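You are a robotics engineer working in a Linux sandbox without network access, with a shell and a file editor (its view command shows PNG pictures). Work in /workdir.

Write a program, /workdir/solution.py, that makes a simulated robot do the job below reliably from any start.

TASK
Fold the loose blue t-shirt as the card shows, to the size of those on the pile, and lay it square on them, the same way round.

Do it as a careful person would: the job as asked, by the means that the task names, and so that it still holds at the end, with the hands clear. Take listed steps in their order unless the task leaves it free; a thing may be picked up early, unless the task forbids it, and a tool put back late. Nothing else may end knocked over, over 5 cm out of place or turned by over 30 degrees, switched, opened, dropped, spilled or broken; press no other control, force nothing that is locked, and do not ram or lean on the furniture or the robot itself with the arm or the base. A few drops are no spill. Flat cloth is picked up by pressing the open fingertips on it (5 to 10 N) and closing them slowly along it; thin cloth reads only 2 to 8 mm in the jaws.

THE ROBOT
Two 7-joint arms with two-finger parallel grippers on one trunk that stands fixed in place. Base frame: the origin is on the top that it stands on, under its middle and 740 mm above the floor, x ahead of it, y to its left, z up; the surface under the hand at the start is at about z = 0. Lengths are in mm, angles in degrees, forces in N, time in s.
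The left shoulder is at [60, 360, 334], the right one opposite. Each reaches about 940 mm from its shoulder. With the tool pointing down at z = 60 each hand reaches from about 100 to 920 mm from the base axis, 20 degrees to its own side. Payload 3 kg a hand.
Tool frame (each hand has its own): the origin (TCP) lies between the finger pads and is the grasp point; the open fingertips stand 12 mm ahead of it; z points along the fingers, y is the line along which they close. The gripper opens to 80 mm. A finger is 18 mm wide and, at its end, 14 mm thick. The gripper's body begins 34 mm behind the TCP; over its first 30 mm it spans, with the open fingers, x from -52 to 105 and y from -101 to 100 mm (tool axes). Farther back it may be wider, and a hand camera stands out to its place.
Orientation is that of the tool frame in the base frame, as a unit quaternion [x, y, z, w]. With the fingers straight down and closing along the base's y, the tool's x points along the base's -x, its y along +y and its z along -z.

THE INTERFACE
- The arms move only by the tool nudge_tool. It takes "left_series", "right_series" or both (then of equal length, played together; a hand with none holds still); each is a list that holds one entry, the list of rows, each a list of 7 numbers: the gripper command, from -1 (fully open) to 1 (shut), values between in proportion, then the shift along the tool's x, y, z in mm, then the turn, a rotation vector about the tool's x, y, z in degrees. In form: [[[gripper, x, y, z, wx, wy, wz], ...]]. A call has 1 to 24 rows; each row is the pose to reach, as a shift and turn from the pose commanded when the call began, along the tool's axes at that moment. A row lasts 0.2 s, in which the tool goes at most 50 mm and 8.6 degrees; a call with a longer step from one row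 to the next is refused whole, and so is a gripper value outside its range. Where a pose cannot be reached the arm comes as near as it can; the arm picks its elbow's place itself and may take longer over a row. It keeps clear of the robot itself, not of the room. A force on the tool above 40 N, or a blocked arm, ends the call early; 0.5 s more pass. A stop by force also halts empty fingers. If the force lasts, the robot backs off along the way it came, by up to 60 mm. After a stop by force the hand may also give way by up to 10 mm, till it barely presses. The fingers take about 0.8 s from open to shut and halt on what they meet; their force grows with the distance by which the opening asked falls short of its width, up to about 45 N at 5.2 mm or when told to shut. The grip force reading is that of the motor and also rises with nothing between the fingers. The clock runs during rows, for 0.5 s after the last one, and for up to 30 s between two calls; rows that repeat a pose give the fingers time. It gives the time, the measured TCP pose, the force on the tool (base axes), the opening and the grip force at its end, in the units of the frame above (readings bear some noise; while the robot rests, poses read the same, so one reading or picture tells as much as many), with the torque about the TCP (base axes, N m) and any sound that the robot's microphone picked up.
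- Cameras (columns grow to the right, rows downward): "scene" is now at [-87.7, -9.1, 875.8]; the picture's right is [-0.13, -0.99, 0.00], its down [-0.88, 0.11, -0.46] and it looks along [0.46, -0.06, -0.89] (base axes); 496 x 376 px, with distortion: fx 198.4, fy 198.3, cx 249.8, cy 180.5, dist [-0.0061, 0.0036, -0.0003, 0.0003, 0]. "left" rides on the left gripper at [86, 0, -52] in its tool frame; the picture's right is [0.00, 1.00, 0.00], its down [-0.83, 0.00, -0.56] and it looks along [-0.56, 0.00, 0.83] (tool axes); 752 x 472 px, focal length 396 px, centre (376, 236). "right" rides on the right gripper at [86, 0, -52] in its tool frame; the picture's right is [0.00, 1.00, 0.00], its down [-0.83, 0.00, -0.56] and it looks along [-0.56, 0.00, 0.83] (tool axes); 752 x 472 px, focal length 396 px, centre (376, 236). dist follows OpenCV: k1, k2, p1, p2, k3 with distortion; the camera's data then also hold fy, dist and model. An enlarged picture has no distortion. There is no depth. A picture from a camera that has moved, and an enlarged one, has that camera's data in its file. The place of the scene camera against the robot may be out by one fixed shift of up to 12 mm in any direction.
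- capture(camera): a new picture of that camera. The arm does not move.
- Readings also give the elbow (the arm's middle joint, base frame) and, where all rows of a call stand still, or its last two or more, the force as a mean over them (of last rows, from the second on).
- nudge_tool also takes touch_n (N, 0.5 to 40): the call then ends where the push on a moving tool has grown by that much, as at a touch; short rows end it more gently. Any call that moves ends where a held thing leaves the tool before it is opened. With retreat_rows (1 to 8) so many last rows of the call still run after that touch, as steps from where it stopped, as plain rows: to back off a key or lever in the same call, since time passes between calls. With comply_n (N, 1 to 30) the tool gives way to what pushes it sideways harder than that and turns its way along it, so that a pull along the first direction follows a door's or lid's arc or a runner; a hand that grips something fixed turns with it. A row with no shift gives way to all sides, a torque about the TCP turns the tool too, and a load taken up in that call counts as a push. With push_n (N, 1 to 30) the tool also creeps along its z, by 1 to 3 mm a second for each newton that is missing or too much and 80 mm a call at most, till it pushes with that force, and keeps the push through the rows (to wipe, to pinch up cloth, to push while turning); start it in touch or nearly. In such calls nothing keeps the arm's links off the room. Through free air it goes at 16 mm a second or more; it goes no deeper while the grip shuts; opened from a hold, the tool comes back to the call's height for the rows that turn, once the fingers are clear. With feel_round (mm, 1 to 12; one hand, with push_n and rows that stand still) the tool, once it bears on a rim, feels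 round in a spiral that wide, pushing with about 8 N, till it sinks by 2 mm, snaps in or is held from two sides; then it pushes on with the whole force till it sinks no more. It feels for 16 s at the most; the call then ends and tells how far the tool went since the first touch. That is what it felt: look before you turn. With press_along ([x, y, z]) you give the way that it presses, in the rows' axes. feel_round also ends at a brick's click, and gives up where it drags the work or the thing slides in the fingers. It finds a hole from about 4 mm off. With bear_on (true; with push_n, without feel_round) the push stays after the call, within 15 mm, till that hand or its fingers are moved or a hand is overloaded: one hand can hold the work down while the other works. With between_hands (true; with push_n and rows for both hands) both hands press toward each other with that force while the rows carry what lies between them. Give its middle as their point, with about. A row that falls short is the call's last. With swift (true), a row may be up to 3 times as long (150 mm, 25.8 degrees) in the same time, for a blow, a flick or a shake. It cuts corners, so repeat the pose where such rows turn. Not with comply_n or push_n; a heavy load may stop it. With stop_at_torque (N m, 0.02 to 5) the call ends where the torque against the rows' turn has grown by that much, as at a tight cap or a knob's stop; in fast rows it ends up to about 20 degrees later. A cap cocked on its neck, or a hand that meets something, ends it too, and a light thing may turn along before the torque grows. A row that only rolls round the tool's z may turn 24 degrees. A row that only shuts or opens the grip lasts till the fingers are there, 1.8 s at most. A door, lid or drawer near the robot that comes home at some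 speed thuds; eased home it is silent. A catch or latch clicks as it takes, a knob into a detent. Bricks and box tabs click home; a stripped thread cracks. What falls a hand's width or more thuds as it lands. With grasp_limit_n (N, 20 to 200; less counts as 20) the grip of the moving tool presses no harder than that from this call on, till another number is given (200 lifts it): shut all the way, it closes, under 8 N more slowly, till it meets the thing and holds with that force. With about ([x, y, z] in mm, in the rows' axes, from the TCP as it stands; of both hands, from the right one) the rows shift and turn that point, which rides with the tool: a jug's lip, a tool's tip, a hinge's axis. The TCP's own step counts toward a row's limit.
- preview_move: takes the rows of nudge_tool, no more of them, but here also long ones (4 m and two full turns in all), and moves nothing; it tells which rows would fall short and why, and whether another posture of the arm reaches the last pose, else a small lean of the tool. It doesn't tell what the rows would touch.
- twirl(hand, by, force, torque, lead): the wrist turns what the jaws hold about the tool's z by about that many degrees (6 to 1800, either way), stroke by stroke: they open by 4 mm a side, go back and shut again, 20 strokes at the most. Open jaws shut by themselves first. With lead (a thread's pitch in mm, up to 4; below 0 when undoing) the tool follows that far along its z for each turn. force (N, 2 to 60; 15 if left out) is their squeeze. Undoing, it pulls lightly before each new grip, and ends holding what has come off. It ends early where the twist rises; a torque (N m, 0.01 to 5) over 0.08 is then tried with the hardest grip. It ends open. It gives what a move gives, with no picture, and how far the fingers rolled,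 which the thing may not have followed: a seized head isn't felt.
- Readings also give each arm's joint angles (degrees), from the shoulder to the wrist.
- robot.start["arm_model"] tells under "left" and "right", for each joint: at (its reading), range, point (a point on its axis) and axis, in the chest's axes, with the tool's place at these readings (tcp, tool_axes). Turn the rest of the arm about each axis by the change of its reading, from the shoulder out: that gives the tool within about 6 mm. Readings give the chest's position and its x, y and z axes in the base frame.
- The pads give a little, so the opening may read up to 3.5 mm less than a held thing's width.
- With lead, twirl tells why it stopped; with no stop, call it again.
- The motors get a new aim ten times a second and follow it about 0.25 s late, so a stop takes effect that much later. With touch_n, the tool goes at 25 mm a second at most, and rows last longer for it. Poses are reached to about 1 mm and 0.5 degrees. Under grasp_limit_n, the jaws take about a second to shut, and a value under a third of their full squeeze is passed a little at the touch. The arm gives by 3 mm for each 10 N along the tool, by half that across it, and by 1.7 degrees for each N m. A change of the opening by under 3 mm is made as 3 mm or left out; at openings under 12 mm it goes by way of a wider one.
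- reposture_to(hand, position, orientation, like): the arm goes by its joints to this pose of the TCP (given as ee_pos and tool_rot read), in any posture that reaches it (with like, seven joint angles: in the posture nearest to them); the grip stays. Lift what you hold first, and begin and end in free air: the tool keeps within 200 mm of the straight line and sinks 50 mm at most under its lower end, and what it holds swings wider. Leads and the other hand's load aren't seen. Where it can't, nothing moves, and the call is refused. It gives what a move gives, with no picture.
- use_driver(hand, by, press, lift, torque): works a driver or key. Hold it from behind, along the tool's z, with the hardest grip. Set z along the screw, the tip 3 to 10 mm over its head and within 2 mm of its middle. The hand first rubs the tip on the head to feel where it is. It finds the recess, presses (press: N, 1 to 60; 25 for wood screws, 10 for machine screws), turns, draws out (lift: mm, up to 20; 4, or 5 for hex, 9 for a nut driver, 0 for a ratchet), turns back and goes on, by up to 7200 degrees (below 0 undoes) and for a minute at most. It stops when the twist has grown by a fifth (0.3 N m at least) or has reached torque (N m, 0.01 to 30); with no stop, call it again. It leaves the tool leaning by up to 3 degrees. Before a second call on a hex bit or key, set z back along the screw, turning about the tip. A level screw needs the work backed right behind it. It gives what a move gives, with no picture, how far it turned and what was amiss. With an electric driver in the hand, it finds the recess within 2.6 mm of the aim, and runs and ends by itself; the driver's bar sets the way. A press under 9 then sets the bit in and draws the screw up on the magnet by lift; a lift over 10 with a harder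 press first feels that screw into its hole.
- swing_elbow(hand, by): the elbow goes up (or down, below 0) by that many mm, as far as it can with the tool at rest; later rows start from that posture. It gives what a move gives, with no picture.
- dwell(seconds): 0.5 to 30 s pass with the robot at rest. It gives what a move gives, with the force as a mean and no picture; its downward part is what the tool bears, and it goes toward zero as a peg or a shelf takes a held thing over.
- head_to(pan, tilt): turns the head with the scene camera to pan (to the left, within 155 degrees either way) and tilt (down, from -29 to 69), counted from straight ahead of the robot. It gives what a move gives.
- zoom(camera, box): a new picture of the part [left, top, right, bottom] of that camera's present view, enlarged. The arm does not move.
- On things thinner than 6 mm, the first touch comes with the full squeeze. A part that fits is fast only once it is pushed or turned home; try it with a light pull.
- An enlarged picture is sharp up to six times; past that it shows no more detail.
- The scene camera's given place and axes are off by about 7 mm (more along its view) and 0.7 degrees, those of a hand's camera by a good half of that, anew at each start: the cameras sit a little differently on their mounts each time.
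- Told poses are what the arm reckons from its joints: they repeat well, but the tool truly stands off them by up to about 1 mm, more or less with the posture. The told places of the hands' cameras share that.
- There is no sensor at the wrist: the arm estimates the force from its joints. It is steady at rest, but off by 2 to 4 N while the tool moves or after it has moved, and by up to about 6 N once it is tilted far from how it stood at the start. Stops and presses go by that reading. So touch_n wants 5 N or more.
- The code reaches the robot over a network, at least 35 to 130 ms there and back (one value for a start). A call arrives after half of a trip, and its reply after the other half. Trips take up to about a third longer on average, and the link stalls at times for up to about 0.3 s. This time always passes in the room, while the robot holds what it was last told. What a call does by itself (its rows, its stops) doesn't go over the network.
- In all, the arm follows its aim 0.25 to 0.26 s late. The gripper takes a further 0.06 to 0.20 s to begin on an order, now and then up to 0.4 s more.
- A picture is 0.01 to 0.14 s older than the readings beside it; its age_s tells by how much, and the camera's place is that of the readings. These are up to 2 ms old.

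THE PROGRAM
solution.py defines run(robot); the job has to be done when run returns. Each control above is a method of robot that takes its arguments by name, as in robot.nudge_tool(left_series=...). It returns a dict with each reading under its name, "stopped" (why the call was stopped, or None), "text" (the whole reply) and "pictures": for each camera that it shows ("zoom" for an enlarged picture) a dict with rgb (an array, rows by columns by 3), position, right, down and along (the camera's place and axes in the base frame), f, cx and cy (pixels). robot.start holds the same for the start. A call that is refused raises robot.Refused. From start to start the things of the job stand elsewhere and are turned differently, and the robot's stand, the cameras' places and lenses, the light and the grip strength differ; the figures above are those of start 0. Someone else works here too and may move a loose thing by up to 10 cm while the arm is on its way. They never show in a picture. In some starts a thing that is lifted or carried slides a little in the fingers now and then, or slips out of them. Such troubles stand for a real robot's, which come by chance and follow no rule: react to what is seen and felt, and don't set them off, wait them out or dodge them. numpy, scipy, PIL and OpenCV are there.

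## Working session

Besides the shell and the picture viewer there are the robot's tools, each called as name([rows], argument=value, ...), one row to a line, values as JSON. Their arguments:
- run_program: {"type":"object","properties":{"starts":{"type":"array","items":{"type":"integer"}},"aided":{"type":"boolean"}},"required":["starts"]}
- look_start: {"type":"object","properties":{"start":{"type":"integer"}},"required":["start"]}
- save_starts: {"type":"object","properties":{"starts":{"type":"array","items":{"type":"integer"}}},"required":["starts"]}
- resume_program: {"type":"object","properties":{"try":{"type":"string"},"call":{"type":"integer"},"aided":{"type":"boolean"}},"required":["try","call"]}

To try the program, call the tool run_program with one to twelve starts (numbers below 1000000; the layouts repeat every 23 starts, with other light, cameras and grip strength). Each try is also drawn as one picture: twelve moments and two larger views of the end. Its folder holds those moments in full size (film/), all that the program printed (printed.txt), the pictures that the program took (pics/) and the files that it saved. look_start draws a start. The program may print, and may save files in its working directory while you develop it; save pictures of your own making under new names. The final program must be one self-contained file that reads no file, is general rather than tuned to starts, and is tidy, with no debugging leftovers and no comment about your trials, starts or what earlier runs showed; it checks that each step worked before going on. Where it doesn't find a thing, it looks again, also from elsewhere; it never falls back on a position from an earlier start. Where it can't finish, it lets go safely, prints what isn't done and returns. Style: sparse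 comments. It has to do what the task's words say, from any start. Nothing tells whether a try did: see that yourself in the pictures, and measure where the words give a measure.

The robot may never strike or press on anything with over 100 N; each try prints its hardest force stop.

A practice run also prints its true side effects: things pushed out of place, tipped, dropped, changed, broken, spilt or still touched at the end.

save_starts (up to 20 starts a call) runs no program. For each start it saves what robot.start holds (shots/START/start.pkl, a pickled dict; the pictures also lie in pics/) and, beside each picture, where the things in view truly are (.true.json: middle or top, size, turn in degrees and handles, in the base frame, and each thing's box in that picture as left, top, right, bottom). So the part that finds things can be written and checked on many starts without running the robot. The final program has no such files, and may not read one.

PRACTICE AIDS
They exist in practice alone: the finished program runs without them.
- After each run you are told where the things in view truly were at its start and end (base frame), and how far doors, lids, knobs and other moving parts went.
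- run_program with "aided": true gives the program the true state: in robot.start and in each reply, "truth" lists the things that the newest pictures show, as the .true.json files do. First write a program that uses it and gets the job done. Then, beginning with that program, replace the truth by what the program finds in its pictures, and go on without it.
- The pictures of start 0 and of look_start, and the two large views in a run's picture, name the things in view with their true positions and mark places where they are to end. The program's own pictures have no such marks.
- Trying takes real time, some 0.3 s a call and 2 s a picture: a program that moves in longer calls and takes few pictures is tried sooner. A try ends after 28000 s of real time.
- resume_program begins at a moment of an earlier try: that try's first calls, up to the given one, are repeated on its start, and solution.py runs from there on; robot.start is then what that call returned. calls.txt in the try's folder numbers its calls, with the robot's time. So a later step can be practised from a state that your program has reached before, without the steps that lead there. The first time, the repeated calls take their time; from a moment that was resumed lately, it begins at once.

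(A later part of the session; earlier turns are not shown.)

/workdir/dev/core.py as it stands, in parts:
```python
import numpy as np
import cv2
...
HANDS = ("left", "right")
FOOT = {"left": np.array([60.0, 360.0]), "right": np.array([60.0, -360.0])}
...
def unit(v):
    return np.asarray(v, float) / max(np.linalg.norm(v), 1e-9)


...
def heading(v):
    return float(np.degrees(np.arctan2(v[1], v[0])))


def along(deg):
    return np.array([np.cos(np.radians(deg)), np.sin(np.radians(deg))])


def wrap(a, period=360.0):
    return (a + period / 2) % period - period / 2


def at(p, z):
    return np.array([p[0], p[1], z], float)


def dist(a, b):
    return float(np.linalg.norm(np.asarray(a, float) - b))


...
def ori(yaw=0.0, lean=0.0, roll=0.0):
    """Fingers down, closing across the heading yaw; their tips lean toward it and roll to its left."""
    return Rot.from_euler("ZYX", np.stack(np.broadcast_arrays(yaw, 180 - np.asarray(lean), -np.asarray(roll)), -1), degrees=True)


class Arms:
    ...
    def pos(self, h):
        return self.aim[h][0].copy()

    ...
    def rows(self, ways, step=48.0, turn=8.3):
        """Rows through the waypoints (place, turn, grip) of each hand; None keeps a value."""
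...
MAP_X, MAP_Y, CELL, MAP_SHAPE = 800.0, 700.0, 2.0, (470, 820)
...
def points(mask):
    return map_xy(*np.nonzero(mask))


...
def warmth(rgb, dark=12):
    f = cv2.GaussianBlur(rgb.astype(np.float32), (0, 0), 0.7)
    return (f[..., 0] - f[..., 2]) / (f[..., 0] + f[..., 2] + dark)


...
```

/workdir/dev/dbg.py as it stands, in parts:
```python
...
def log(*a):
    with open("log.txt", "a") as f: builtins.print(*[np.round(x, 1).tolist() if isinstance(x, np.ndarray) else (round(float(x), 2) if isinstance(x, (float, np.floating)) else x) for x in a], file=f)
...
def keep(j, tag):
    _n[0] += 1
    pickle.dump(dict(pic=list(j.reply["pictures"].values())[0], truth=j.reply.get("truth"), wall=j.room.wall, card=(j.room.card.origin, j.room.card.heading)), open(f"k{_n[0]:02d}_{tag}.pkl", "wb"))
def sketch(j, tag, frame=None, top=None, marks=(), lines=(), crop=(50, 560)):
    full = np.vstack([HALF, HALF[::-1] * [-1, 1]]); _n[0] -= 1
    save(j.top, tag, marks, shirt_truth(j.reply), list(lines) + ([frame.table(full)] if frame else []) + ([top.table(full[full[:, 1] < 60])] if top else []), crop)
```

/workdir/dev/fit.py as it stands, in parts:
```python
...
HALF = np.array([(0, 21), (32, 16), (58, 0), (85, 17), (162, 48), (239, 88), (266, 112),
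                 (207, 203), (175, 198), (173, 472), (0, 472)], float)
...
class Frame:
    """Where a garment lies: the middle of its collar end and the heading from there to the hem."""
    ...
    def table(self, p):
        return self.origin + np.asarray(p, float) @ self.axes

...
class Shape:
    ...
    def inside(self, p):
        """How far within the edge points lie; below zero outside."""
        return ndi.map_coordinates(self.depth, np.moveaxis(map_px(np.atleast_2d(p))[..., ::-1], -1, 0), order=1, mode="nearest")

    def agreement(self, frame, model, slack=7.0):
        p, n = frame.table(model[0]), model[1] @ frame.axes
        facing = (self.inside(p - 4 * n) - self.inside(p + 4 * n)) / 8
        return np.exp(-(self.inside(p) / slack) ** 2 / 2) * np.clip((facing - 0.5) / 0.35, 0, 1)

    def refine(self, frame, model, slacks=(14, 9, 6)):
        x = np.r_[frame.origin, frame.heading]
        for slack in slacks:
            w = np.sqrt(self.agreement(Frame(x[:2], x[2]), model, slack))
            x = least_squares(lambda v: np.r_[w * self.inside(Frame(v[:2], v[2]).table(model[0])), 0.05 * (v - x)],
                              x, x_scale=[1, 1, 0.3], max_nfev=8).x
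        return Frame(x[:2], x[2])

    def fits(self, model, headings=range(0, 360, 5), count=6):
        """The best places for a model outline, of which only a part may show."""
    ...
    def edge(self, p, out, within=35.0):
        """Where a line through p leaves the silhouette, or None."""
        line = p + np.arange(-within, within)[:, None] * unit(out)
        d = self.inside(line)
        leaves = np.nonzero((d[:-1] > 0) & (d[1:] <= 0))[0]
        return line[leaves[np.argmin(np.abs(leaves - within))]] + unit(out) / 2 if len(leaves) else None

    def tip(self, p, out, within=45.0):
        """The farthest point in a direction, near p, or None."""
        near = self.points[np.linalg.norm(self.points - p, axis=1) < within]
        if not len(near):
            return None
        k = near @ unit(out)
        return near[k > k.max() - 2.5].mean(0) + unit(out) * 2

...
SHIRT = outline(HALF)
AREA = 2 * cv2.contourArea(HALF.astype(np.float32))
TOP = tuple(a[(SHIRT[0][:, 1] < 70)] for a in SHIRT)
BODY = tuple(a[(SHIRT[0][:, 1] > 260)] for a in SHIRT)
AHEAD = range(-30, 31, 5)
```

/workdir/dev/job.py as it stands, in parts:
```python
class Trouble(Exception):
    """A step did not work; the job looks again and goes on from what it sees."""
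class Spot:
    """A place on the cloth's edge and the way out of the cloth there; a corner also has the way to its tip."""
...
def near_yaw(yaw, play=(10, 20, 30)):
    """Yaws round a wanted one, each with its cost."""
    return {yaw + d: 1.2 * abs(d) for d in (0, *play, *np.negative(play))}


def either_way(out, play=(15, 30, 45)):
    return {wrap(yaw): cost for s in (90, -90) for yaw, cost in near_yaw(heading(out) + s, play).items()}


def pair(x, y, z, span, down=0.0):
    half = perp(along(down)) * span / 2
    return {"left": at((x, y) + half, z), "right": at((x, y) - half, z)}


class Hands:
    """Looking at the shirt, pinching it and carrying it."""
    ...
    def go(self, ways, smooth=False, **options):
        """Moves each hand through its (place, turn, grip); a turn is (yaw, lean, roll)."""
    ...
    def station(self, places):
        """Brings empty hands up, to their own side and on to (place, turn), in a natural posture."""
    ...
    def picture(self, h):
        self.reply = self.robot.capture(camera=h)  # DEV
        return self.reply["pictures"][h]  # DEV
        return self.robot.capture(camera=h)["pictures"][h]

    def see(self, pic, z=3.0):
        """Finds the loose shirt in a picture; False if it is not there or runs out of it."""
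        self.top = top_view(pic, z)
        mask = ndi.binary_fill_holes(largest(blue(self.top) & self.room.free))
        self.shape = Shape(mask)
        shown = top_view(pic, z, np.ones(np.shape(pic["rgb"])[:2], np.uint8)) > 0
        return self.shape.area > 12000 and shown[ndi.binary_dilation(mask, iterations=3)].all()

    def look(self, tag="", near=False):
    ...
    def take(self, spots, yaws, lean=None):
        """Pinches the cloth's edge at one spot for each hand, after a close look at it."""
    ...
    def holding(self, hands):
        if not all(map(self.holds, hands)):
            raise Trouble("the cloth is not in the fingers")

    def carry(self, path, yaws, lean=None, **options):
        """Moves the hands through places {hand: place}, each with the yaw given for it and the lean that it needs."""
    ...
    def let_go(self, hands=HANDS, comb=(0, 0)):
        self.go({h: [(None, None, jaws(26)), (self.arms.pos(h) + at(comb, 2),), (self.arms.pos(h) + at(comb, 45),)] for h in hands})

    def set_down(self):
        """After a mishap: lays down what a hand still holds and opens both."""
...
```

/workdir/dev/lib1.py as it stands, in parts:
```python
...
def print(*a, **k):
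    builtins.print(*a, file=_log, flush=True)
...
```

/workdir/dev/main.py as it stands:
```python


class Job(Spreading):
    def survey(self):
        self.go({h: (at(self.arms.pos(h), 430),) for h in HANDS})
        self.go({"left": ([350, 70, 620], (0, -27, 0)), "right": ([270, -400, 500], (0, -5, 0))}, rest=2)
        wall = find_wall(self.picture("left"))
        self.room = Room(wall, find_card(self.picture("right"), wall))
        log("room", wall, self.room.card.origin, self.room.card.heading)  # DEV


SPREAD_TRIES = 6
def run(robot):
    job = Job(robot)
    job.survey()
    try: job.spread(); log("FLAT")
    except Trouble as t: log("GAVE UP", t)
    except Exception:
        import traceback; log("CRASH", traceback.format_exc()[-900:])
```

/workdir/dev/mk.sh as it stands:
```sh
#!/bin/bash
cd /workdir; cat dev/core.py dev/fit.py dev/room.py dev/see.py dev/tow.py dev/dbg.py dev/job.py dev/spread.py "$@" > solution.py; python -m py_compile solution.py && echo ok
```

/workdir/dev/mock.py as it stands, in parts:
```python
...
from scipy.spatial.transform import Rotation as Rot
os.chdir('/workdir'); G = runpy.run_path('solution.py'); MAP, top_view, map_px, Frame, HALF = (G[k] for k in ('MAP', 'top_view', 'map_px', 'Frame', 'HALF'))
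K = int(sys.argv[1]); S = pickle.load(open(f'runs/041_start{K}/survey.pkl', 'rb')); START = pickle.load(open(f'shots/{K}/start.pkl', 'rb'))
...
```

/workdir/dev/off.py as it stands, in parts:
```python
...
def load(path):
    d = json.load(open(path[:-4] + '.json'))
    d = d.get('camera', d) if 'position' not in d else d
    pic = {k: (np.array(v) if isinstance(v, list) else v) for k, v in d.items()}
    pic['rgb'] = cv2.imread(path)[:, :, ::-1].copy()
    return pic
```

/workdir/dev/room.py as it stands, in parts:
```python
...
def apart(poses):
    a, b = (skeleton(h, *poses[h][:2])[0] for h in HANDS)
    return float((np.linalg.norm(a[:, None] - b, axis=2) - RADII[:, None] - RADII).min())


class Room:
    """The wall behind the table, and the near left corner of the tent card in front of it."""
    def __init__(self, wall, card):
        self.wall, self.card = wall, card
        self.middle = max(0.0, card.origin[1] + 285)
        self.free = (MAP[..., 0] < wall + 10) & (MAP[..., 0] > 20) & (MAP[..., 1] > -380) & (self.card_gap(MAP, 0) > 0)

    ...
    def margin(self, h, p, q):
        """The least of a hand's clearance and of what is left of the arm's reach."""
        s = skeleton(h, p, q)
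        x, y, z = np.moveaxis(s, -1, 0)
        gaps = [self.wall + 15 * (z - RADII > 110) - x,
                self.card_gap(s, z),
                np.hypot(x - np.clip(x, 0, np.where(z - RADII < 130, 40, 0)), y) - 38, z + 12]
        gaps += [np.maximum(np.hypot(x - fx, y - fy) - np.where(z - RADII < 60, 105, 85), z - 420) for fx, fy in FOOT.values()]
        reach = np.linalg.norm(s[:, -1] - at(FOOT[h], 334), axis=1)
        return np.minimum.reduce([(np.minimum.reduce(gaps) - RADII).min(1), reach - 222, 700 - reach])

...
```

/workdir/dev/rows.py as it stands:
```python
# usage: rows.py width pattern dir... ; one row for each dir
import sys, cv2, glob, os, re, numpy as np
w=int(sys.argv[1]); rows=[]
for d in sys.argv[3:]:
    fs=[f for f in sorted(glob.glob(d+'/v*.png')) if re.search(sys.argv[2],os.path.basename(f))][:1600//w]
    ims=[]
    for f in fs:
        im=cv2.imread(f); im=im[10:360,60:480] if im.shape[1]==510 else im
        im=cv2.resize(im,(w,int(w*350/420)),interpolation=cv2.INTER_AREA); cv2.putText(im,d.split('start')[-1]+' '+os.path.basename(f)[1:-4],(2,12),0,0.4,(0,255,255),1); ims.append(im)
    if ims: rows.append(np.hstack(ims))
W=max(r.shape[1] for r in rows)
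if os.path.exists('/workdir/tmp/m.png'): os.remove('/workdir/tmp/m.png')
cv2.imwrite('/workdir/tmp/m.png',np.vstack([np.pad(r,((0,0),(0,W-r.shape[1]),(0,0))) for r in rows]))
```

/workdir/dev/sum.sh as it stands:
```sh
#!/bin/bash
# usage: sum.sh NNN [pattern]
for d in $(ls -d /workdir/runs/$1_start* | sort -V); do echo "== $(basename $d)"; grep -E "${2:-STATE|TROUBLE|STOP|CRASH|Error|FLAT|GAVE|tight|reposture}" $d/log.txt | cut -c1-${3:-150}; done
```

View /workdir/tmp/m.png

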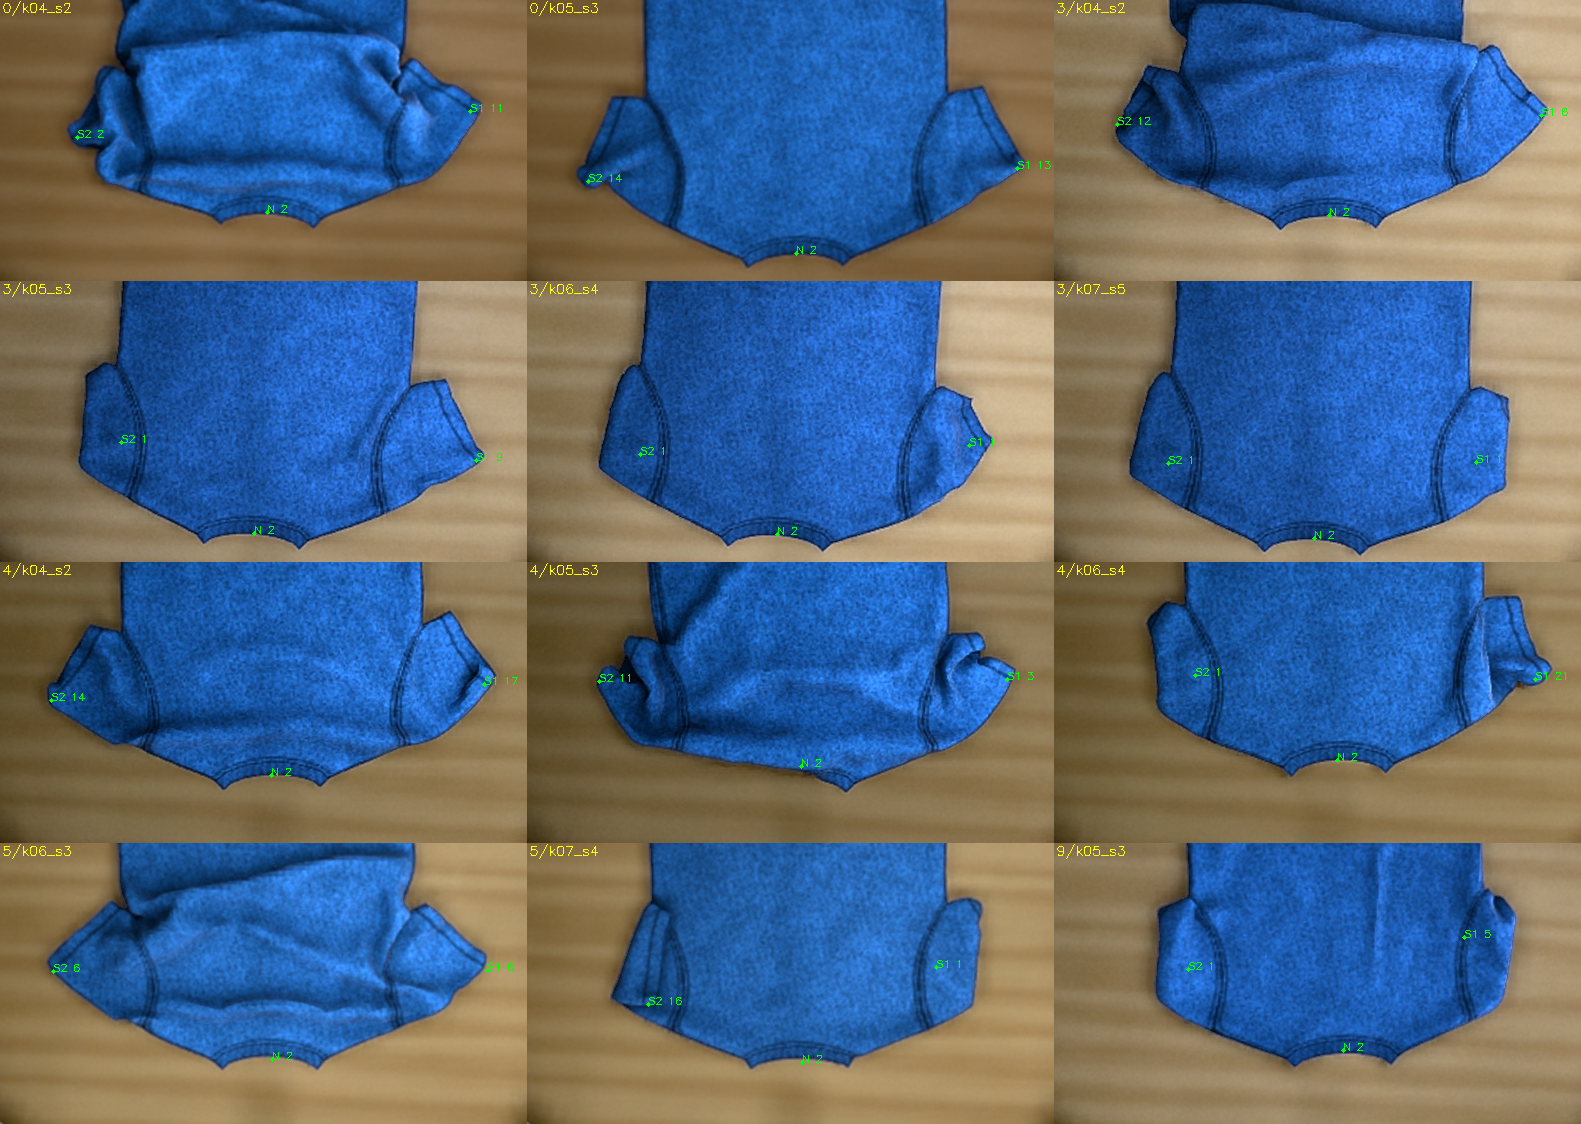

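```bash
cd /workdir
cat > dev/spread.py <<'E'


class Spreading(Hands):
    """Step 1 of the card: the shirt ends flat and face down, with its hem by the wall."""

    def spread(self):
        sides, done = itertools.cycle((90, 180, 135, 225, 45, 180, 270)), []
        for turn in range(SPREAD_TRIES):
            self.look(f"s{turn}", near=self.shape is None)
            face_up, (body, hem), sleeves = self.face_up(), self.hem(), self.sleeve_tips()
            log(self.arms.now["t"], "STATE", turn, "area", self.shape.area / AREA, "up", face_up, "hem", body and body.heading, "sleeves", sleeves is not None)  # DEV
            sketch(self, f"s{turn}", body, None, list(hem or ()) + list(sleeves or ()))  # DEV
            hem_far = body and abs(wrap(body.heading)) < 90
            if hem_far and not face_up and self.lies_flat(body):
                return
            try:
                if body and face_up != hem_far and done[-3:] != ["hem"] * 3:
                    done.append("hem")
                    self.hang_by_hem(hem, body.down, hem_far)
                elif body and face_up == hem_far and done[-2:] != ["swap"] * 2:
                    done.append("swap")
                    side = -1 if face_up else 1
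                    self.open_out(hem[side < 0], unit(np.array([side, 1]) @ body.axes))
                elif sleeves and done[-1:] != ["sleeves"]:
                    done.append("sleeves")
                    self.hang_by_sleeves(sleeves)
                else:
                    done.append("corner")
                    self.open_out(*self.corner(next(sides)))
            except (Trouble, self.robot.Refused) as trouble:
                log(self.arms.now["t"], "TROUBLE", str(trouble)[:200])  # DEV
                self.set_down()
        raise Trouble("the shirt does not come to lie flat")

    def face_up(self):
        inner = self.shape.depth > 12
        return bool((inner & (warmth(self.top) > -0.15)).sum() * CELL ** 2 > 700)

    def hem(self):
        """The place of the lower body, if it lies open, and the hem's corners on its sides +1 and -1."""
        found = [(0.0, None, None)]
        for body in self.shape.fits(BODY, AHEAD, 2) + self.shape.fits(BODY, np.add(AHEAD, 180), 2):
            corners = [self.shape.tip(body.table(HALF[-2] * [s, 1]), np.array([s, 0.8]) @ body.axes, 70) for s in (1, -1)]
            off = np.abs(self.shape.inside(body.table(BODY[0])))
            wings = self.shape.inside(body.table([(s * 185, u) for s in (1, -1) for u in range(90, 200, 10)])).reshape(2, -1).max(1)
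            log("  hem", body.heading, np.percentile(off, [50, 80, 100]), wings)  # DEV
            if all(c is not None for c in corners) and np.percentile(off, 80) < 20 and off.max() < 60 and wings.min() > -12:
                found.append((self.shape.agreement(body, BODY, 12).mean() + 0.01 * np.minimum(wings, 10).sum(), body, corners))
        return max(found, key=lambda f: f[0])[1:]

    def sleeve_tips(self):
        """Both sleeve tips, if collar and shoulders lie open between them."""
        middle = np.abs(TOP[0][:, 0]) < 140
        found = [(0.7, None)]
        for frame in self.shape.fits(SHIRT) + self.shape.fits(TOP):
            frame = self.shape.refine(frame, TOP)
            tips = [self.shape.tip(frame.table(HALF[6] * [s, 1]), s * frame.side, 75) for s in (1, -1)]
            if all(t is not None for t in tips) and dist(*tips) > 400 and self.shape.area > 0.45 * AREA:
                found.append((self.shape.agreement(frame, TOP)[middle].mean(), tips))
        log("  sleeves", [round(float(f[0]), 2) for f in found[1:]])  # DEV
        return max(found, key=lambda f: f[0])[1]

    def lies_flat(self, body):
        top = self.shape.refine(self.shape.fits(SHIRT, AHEAD)[0], TOP)
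        shoulders = np.abs(self.shape.inside(top.table(TOP[0][np.abs(TOP[0][:, 0]) < 150]))).max()
        hem = np.abs(self.shape.inside(body.table([(v, HALF[-1, 1]) for v in range(-110, 111, 20)]))).max()
        across, short = body.own(top.origin)
        log("  flat", shoulders, hem, across, short, wrap(top.heading - body.heading))  # DEV
        return (abs(wrap(body.heading)) < 12 and abs(wrap(top.heading - body.heading)) < 7 and self.shape.area > 0.85 * AREA
                and max(shoulders, hem) < 14 and abs(across) < 35 and abs(short) < 22)

    def corner(self, toward):
        """A sharp corner that the left hand reaches, on one side of the cloth if there is one."""
        def worth(corner):
            p, out, sharp = corner
            margin = self.room.turn("left", [at(p - 16 * out, 14)], either_way("left", p, out))[1]
            return 0.5 * sharp + unit(p - self.shape.points.mean(0)) @ along(toward) - 3 * (margin < 0)
        return max(self.shape.corners(), key=worth)[:2]

    def open_out(self, p, out):
        """Hangs the shirt by one corner, then by that and the one that hung lowest."""
        log("OPEN_OUT", p, out)  # DEV
        self.take({"left": Spot(p, out, out, inset=16, opening=44, thick=3.5)}, {"left": either_way("left", p, out)})
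        foot, head = np.array([270, max(self.room.right, -110)]), np.array([self.room.wall - 190, 0.0])
        head[1] = foot[1] + np.sqrt(570 ** 2 - (head - foot)[0] ** 2)
        way = unit(head - foot)
        yaw = {"left": heading(way) - 90}
        self.go({"left": (at(self.arms.pos("left") + [40 * (p[0] < 200), 0, 0], 150),)})
        self.carry([{"left": at(foot, 620)}], yaw, smooth=True)
        self.carry([{"left": at(foot + s * way, z)} for s, z in ((0, 545), (60, 515), (490, 100), (570, 30))], yaw)
        self.station({"right": (at(foot + [70, 0], 430), (0, -20, 0))})
        self.see(self.picture("right"))
        keep(self, "rope")  # DEV
        p = max((c[0] for c in self.shape.corners()), key=lambda c: dist(c, head))
        out = unit(p - head)
        sketch(self, "rope", marks=[p])  # DEV
        self.take({"right": Spot(p, out, out, thick=3)}, {"right": near_yaw(heading(out) + 90)})
        self.hang_wide()

    def hang_by_sleeves(self, tips):
        log("SLEEVES", np.array(tips))  # DEV
        self.take_pair([Spot(p, p - q, p - q, inset=14, opening=40, thick=3) for p, q in (tips, tips[::-1])], (15, 30, 45))
        self.hang_wide()

    def hang_wide(self):
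        """Lifts two far corners and lays out what hangs between them."""
        wall, yaws = self.room.wall, dict(left=0, right=0)
        span = min(self.raise_pair(100) - 4, 500)
        y = max(self.room.right + span / 2, 0)
        self.carry([pair(340, y, 430, span), pair(wall - 450, y, 420, span)], yaws, smooth=True)
        self.lay(wall - 450, wall - 55, y, 355, span, yaws)

    def hang_by_hem(self, corners, down, far):
        """Turns the shirt over by its hem, twice if that lies at the far side, and lays it out."""
        log("HEM", np.array(corners))  # DEV
        wall, y = self.room.wall, self.room.middle
        self.take_pair([Spot(p, p - q, unit(p - q) + down) for p, q in (corners, corners[::-1])], (10, 20))
        span, yaws = self.raise_pair(70) + 6, dict(left=0, right=0)
        start = wall - 540
        if far:
            self.carry([pair(x, y, z, span) for x, z in ((wall - 150, 250), (wall - 140, 490), (wall - 90, 490))], yaws, smooth=True)
            self.carry([pair(x, y, z, span) for x, z in ((wall - 90, 455), (wall - 310, 280), (start + 50, 300))], yaws, smooth=True)
        else:
            self.carry([pair(start + 100, y, 250, span)], yaws, smooth=True)
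        self.carry([pair(start, y, 490, span)], yaws, smooth=True)
        self.lay(start, start + 472, y, 450, span, yaws)

    def take_pair(self, spots, play):
        spots = dict(zip(HANDS, sorted(spots, key=lambda s: -s.p[1])))
        self.take(spots, dict.fromkeys(HANDS, near_yaw(heading(spots["left"].p - spots["right"].p) - 90, play)))

    def raise_pair(self, z):
        self.go({h: (at(self.arms.pos(h), z),) for h in HANDS})
        self.holding(HANDS)
        return dist(*map(self.arms.pos, HANDS))

    def lay(self, x0, x1, y, drop, span, yaws):
        """Lays out the hanging shirt: its lower edge meets the table at x0 and the hands end at x1."""
        log("  span", span)  # DEV
        steps = (x0, drop + 10), (x0 + 50, drop - 22), (x1 - 110, 130), (x1, 24)
        self.carry([pair(x, y, z, span) for x, z in steps], yaws, smooth=True)
        self.let_go()
E
cat > dev/fold.py <<'E'


# Where the fold lines of the sides run at the sleeves and at the hem, from the middle of the shirt.
SLEEVE_LINE, HEM_LINE = 100.0, 112.0


class Folding(Spreading):
    """Steps 2 to 4 of the card."""

    def fold(self):
        body, corners = self.hem()
        top = self.shape.refine(self.shape.fits(SHIRT, AHEAD)[0], TOP)
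        frame = Frame(top.origin, heading(body.table(HALF[-1]) - top.origin))
        for side, corner in zip((1, -1), corners):
            self.fold_side(frame, side, corner)
            self.look("side")
            sketch(self, "side", frame)  # DEV
            log("  edges", *[np.array(self.edges(frame, u)) for u in (60, 140, 236, 330, 420)])  # DEV
        ends = [self.shape.edge(frame.table([v, u]), frame.down * s) for v, u, s in ((0, 21, -1), (0, 472, 1))]
        length = dist(*ends) + 21
        log("  strip", length)  # DEV
        self.fold_over(frame, length)
        self.look("pack")
        sketch(self, "pack")  # DEV
        own = frame.own(self.shape.points); lo, hi = np.percentile(own, [0.3, 99.7], axis=0); log("PACK", lo, hi, hi - lo)  # DEV

    def edges(self, frame, u):
        own = frame.own(self.shape.points)
        row = own[np.abs(own[:, 1] - u) < 12, 0]
        return (row.max(), row.min()) if len(row) else (0.0, 0.0)

    def fold_side(self, frame, side, corner):
        """Folds one side in: the arm on that side takes the hem's corner, the other the sleeve."""
        own, other = HANDS[::side]
        out, to_tip = side * frame.side, np.array([side * 0.95, -0.1]) @ frame.axes
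        sleeve = self.shape.tip(frame.table([side * 230, 100]), to_tip, 75)
        spots = {own: Spot(corner, out, out + frame.down, inset=10), other: Spot(sleeve, out, to_tip, inset=14, thick=3)}
        goals = {}
        for h, line in ((own, HEM_LINE), (other, SLEEVE_LINE)):
            v, u = frame.own(spots[h].middle())
            goals[h] = frame.table([2 * line * side - v, u])
        self.take(spots, dict.fromkeys(HANDS, {frame.heading: 0}))
        ways = {h: self.arch(self.arms.pos(h)[:2], goals[h] + spots[h].moved, 22 if side > 0 else 28) for h in HANDS}
        self.carry([{h: ways[h][i] for h in HANDS} for i in range(4)], dict.fromkeys(HANDS, frame.heading), step=30)
        self.let_go()

    @staticmethod
    def arch(start, goal, end):
        """A pointed arch, on which the flap stays slack and does not pull at its fold."""
        top = 16 + 0.4 * dist(start, goal)
        return [at(start + (goal - start) * t, z) for t, z in ((0.25, 8 + top / 2), (0.5, top), (0.75, (top + end) / 2), (1, end))]

    def fold_over(self, frame, length):
        """Brings collar and hem together with the collar on top."""
        spots = {}
        for h, side in zip(HANDS, (1, -1)):
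            to_tip = np.array([side, -0.6]) @ frame.axes
            p = self.shape.tip(frame.table([side * 92, 22]), to_tip, 32)
            spots[h] = Spot(p, np.array([side, -1]) @ frame.axes, to_tip, inset=17, opening=40, thick=5, aside=0)
        self.take(spots, {"left": {frame.heading - 135: 0}, "right": {frame.heading + 135: 0}}, 30)
        left, right = (self.arms.pos(h)[:2] for h in HANDS)
        log("  span", dist(left, right), apart({h: self.arms.aim[h] for h in HANDS}))  # DEV
        steps = (0.25, 101), (0.5, 170), (0.75, 110), (1, 32)
        path = [pair(*((left + right) / 2 + t * (length - 50) * frame.down), z, dist(left, right) + 2, heading(left - right) - 90) for t, z in steps]
        self.carry(path, [{"left": frame.heading - 135 + 90 * t, "right": frame.heading + 135 - 90 * t} for t, _ in steps], 28, step=45)
        self.let_go(comb=frame.down * 15)
E
python - <<'E'
s=open('dev/core.py').read()
s=s.replace("import numpy as np","import itertools\n\nimport numpy as np",1); open('dev/core.py','w').write(s)
s=open('dev/room.py').read()
s=s.replace('''        self.free =''','''        self.right = max(-240.0, card.origin[1] + 120)
        self.free ='''); open('dev/room.py','w').write(s)
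s=open('dev/job.py').read()
s=s.replace('''def either_way(out, play=(15, 30, 45)):
    return {wrap(yaw): cost for s in (90, -90) for yaw, cost in near_yaw(heading(out) + s, play).items()}
''','''def either_way(h, p, out):
    """The yaws with which a hand at p closes about along out."""
    arm = heading(p - FOOT[h])
    return {arm + wrap(yaw - arm): cost for s in (90, -90) for yaw, cost in near_yaw(heading(out) + s, (15, 30, 45)).items()}
'''); open('dev/job.py','w').write(s)
s=open('dev/main.py').read()
s=s.replace("class Job(Spreading)","class Job(Folding)").replace('log("FLAT")','log("FLAT"); job.fold()').replace("SPREAD_TRIES = 6","SPREAD_TRIES = 5"); open('dev/main.py','w').write(s)
E
sed -i 's#dev/spread.py#dev/spread.py dev/fold.py#' dev/mk.sh; dev/mk.sh dev/main.py
cat > tmp/t13.py <<'E'
import runpy,glob,pickle,sys,os,numpy as np,cv2
os.chdir('/workdir'); G=runpy.run_path('solution.py'); os.chdir('tmp'); g=G['run'].__globals__
out=[]; g['log']=lambda *a: out.append(a)
j=G['Job'].__new__(G['Job']); ims=[]
for f in sorted(glob.glob(f'/workdir/runs/{sys.argv[1]}_start*/k*_s[1-9]*.pkl'),key=lambda f:(int(f.split('start')[1].split('/')[0]),f)):
    d=pickle.load(open(f,'rb')); j.room=G['Room'](d['wall'],G['Frame'](*d['card'])); j.see(d['pic']); out.clear()
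    (body,hem),sl=j.hem(),j.sleeve_tips(); flat=body and abs(G['wrap'](body.heading))<90 and j.lies_flat(body)
    im=j.top[:,:,::-1].copy(); px=lambda p:tuple(int(v) for v in G['map_px'](p))
    for p in hem or (): cv2.circle(im,px(p),9,(0,255,0) if flat else (0,0,255),-1)
    for p in sl or (): cv2.circle(im,px(p),9,(0,255,255),3)
    im=cv2.resize(im[20:350,100:500],(160,132),interpolation=cv2.INTER_AREA); n=f.split('start')[1].replace('/k',' ')[:-4]
    cv2.putText(im,n+(' U' if j.face_up() else ''),(2,10),0,.35,(255,255,255),1); ims.append(im)
    if len(sys.argv)>2 and n.split('_')[0] in sys.argv[2:]: print(n,[[np.round(x,1).tolist() if not isinstance(x,str) else x for x in o] for o in out])
ims+=[ims[0]*0]*(-len(ims)%10); cv2.imwrite('/workdir/tmp/m.png',np.vstack([np.hstack(ims[i:i+10]) for i in range(0,len(ims),10)]))
E
rm tmp/m.png; time python tmp/t13.py 043
```

```text
ok
real	0m59.065s
user	0m55.506s
sys	0m1.157s
```

View /workdir/tmp/m.png

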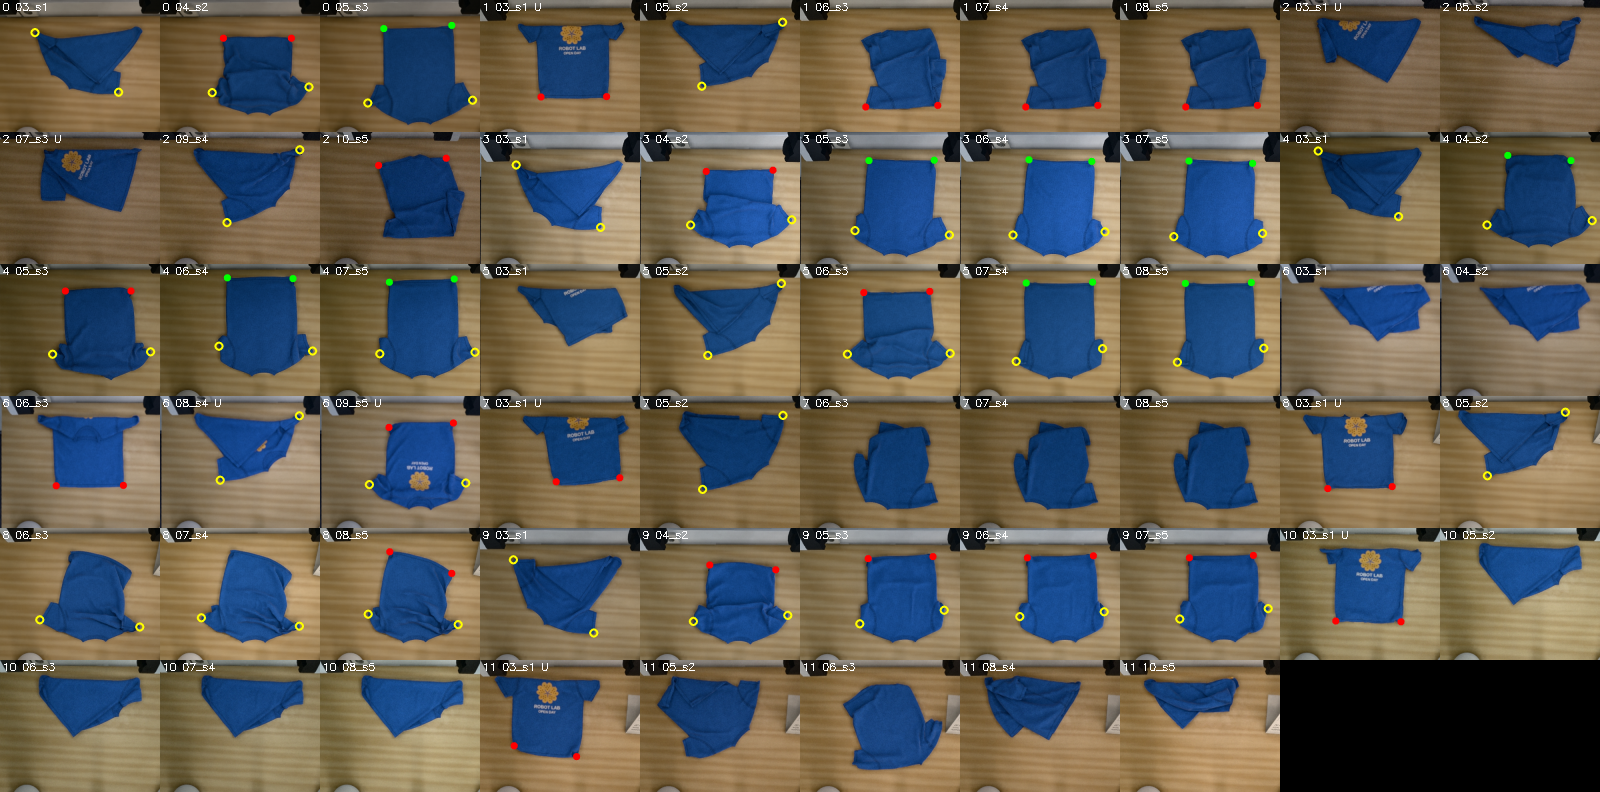

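```bash
cd /workdir; sed -i 's/done\[-3:\] != \["hem"\] \* 3/done[-2:] != ["hem"] * 2/' dev/spread.py; dev/mk.sh dev/main.py; python dev/mock.py 3 runs/043_start3/k03_s1.pkl runs/043_start1/k03_s1.pkl flat half strip pack; grep -vE "  (hem|fine|sleeves)" tmp/mock/log.txt | cut -c1-130 | tail -n 42
```

```text
ok
room 678.0 [445.0, -500.7] -5.85
5.2 STATE 0 area 0.2 up True hem None sleeves False
OPEN_OUT [142.0, 32.0] [-0.1, 1.0]
  take left [143.8, 16.1] [-173.7, 6.0, 0.0] 19.05
  pinch 14.6 {'left': ([144.9, 17.0, 14.8], 3, 0.0)}
  take right [288.6, -68.9] [-22.3, 0.0, 0.0] 56.0
  pinch 33.8 {'right': ([287.8, -69.8, 13.4], 3, 0.0)}
  span 500
48.4 STATE 1 area 0.64 up False hem None sleeves True
SLEEVES [[595.7, 319.1], [282.1, -103.4]]
  take left [587.4, 307.9] [-36.6, 0.0, 0.0] 15.73
  take right [290.4, -92.1] [-36.6, 0.0, 0.0] 44.42
  pinch 55.2 {'left': ([587.4, 307.9, 13.4], 3, 0.0), 'right': ([290.4, -92.2, 13.4], 3, 0.0)}
  span 494.16
69.8 STATE 2 area 0.75 up True hem 180.23 sleeves False
HEM [[277.9, -132.7], [274.3, 196.0]]
  take left [290.0, 184.1] [0.6, -12.0, 0.0] 17.28
  take right [293.4, -120.5] [0.6, 0.0, 0.0] 25.54
  pinch 76.2 {'left': ([289.9, 183.9, 14.4], 3, 0.0), 'right': ([291.7, -119.7, 12.8], 3, 0.0)}
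  span 309.63
92.2 STATE 3 area 1.0 up False hem 1.55 sleeves True
  flat 2.68 1.34 0.27 -0.08 0.12
FLAT
  take left [593.6, 179.9] [1.5, 0.0, 0.0] 30.42
  take right [250.8, 258.8] [1.5, 0.0, 0.0] 18.5
  pinch 103.0 {'left': ([594.6, 179.4, 12.8], 3, 0.0), 'right': ([250.8, 258.7, 13.4], 3, 0.0)}
  edges [103.9, -204.8] [103.8, -254.4] [103.2, -175.1] [104.6, -174.0] [104.2, -172.4]
  take right [601.9, -144.3] [1.5, 0.0, 0.0] 22.14
  take left [265.5, -242.5] [1.5, 0.0, 0.0] 37.48
  pinch 123.6 {'right': ([604.1, -146.3, 12.8], 3, 0.0), 'left': ([263.9, -242.7, 13.4], 3, 0.0)}
  edges [103.9, -104.3] [103.8, -102.9] [103.2, -103.4] [104.6, -103.9] [104.2, -104.0]
  strip 473.0
  take left [185.3, 90.0] [-133.5, 30.0, 0.0] -11.98
GAVE UP the cloth is out of reach
```

```bash
cd /workdir; cat > dev/e30.py <<'E'
def run(robot):
    j = Hands(robot); a = j.arms; j.room = Room(740, Frame((500, -420), 0))
    j.go({h: (at(a.pos(h), 430),) for h in HANDS})
    j.go({"left": ([260, 150, 240], (-135, 24, 0)), "right": ([260, -150, 240], (135, 24, 0))})
    log(a.now["left_joint angles"], [(q["range"]) for q in robot.start["arm_model"]["left"]["joints"]] if "joints" in robot.start["arm_model"]["left"] else robot.start["arm_model"]["left"])
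    for x, y in ((150, 0), (180, 0), (210, 0), (210, 60), (400, 0)):
        for span in (140, 160, 180):
            s = f"x{x} y{y} span{span}: "
            for yaw in (135, 120):
                for lean in (6, 12, 18, 24, 30):
                    P = {h: (p, ori(sg * yaw, lean)) for (h, p), sg in zip(pair(x, y, 17, span).items(), (-1, 1))}
                    t = robot.preview_move(**{h + "_series": [[a.row(h, P[h][0] + [0, 0, 90], P[h][1], 0), a.row(h, *P[h], 0)]] for h in HANDS})["text"]
                    s += ("x" if "short" in t else "o") + f"{j.room.margin('left', *P['left'])[0]:.0f}/{apart(P):.0f} "
                    if "short" in t and lean in (6, 30) and yaw == 135 and span == 140: log("   ", t[:200])
                s += " | "
            log(s)
E
dev/mk.sh dev/e30.py
```

```text
ok
```

run_program(starts=[4], aided=true)

```text
start 4: the program ran to its end; ended at 17 s after 152 calls; force stops 0; side effects: none; picture: runs/044_start4/film.png
truly, at the start (base frame, mm): blue t-shirt middle [244.0, -152.0, 26.0], its own corners (two of the hem, then the upper outer ends) [[192.0, -182.0, 6.0], [212.0, -132.0, 2.0], [258.0, -184.0, 1.0], [223.0, -8.0, 7.0]], the middle of its top edge [278.0, -109.0, 2.0], 21% lying open; folding card middle [510.0, -578.0, 133.0], turned -101.0 degrees; folded blue t-shirt middle [178.0, -621.0, 52.0], turned -86.0 degrees
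truly, at the end (base frame, mm): blue t-shirt middle [244.0, -152.0, 26.0], its own corners (two of the hem, then the upper outer ends) [[192.0, -182.0, 6.0], [212.0, -132.0, 2.0], [258.0, -184.0, 1.0], [223.0, -8.0, 7.0]], the middle of its top edge [278.0, -109.0, 2.0], 21% lying open
```

```bash
cd /workdir; cut -c1-260 runs/044_start4/log.txt
```

```text
[56.2, -41.6, -24.8, 169.9, 9.8, 52.4, -103.8] {'at': [37.03, 2.74, 4.41, 113.63, -0.22, 63.64, 41.54], 'range': [[-164.0, 164.0], [-99.0, 99.0], [-164.0, 164.0], [6.0, 174.0], [-164.0, 164.0], [-33.0, 179.0], [-209.0, 119.0]], 'point': [[60.0, 360.0, 0.0], [6
x150 y0 span140: o13/-17 x11/-8 x12/1 x15/10 o13/18  | o10/15 x5/26 x6/37 o9/48 o11/58  | 
x150 y0 span160: o5/3 x3/12 o5/21 o8/30 o11/38  | x2/35 x-2/46 o-1/57 x2/68 x5/78  | 
x150 y0 span180: x-3/23 x-4/32 o-2/41 o1/50 o4/58  | x-6/55 x-9/66 x-8/77 x-4/88 x-2/98  | 
    left hand would fall short: row 2 (row 2: the arm would meet the other arm; short by 13.0 mm and 0.0 degrees; another posture of the arm reaches the last pose)
x180 y0 span140: o23/-17 x22/-8 x23/1 x23/10 x13/18  | o20/15 x16/26 x16/37 o18/48 o13/58  | 
x180 y0 span160: o15/3 x15/12 x16/21 x19/30 o13/38  | o12/35 x8/46 o9/57 o11/68 o13/78  | 
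x180 y0 span180: o8/23 x7/32 x9/41 o13/50 o13/58  | o4/55 x1/66 o2/77 o5/88 o7/98  | 
x210 y0 span140: o36/-17 o35/-8 o33/1 o23/10 o13/18  | o32/15 x28/26 x28/37 x23/48 o13/58  | 
x210 y0 span160: o28/3 x28/12 x30/21 x23/30 o13/38  | o24/35 o21/46 x21/57 o23/68 o13/78  | 
x210 y0 span180: o21/23 o21/32 x23/41 o23/50 o13/58  | o17/55 x14/66 o15/77 o17/88 o13/98  | 
x210 y60 span140: o-8/-17 x-6/-8 x-2/1 x3/10 o9/18  | o-12/15 x-12/26 x-10/37 x-7/48 x-4/58  | 
x210 y60 span160: o-15/3 x-13/12 x-8/21 x-3/30 x4/38  | o-18/35 x-18/46 x-16/57 x-12/68 x-9/78  | 
x210 y60 span180: o-21/23 x-19/32 o-14/41 x-8/50 o-1/58  | x-25/55 x-24/66 x-21/77 x-18/88 x-14/98  | 
x400 y0 span140: o52/-17 o43/-8 o33/1 o23/10 o13/18  | o52/15 o43/26 o33/37 o23/48 o13/58  | 
x400 y0 span160: o52/3 o43/12 o33/21 o23/30 o13/38  | o52/35 o43/46 o33/57 o23/68 o13/78  | 
x400 y0 span180: o52/23 o43/32 o33/41 o23/50 o13/58  | o52/55 o43/66 o33/77 o23/88 o13/98  | 
```

```bash
cd /workdir; sed -i 's/reach - 222, 700 - reach/np.maximum(reach - 222, (reach - 222) \/ 4), 700 - reach/' dev/room.py; dev/mk.sh dev/main.py; python dev/mock.py 3 runs/043_start3/k03_s1.pkl runs/043_start1/k03_s1.pkl flat half strip pack; tail -n 9 tmp/mock/log.txt
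```

```text
ok
  strip 473.0
  take left [185.3, 90.0] [-133.5, 30.0, 0.0] -2.99
  take right [189.0, -77.0] [136.5, 30.0, 0.0] 2.82
  fine left [0.0, 2.0] [1.9, 1.3]
  fine right [0.0, -2.0] [1.7, -1.3]
  pinch 140.4 {'left': ([187.3, 91.3, 18.3], 3, 0.0), 'right': ([190.8, -78.4, 18.3], 3, 0.0)}
  span 169.66 47.68
  tight right [613.6, -68.1, 32.0] [46.5, 28.0, 0.0] 0.2
PACK [-103.4, 237.0] [103.8, 471.8] [207.2, 234.9]
```

```bash
cd /workdir; sed -i 's/start = wall - 540/start = min(wall - 545, 180)/' dev/spread.py; sed -i 's/frame.heading - 135 + 90 \* t, "right": frame.heading + 135 - 90 \* t/frame.heading - 135 + 95 * t, "right": frame.heading + 135 - 95 * t/' dev/fold.py; dev/mk.sh dev/main.py
```

```text
ok
```

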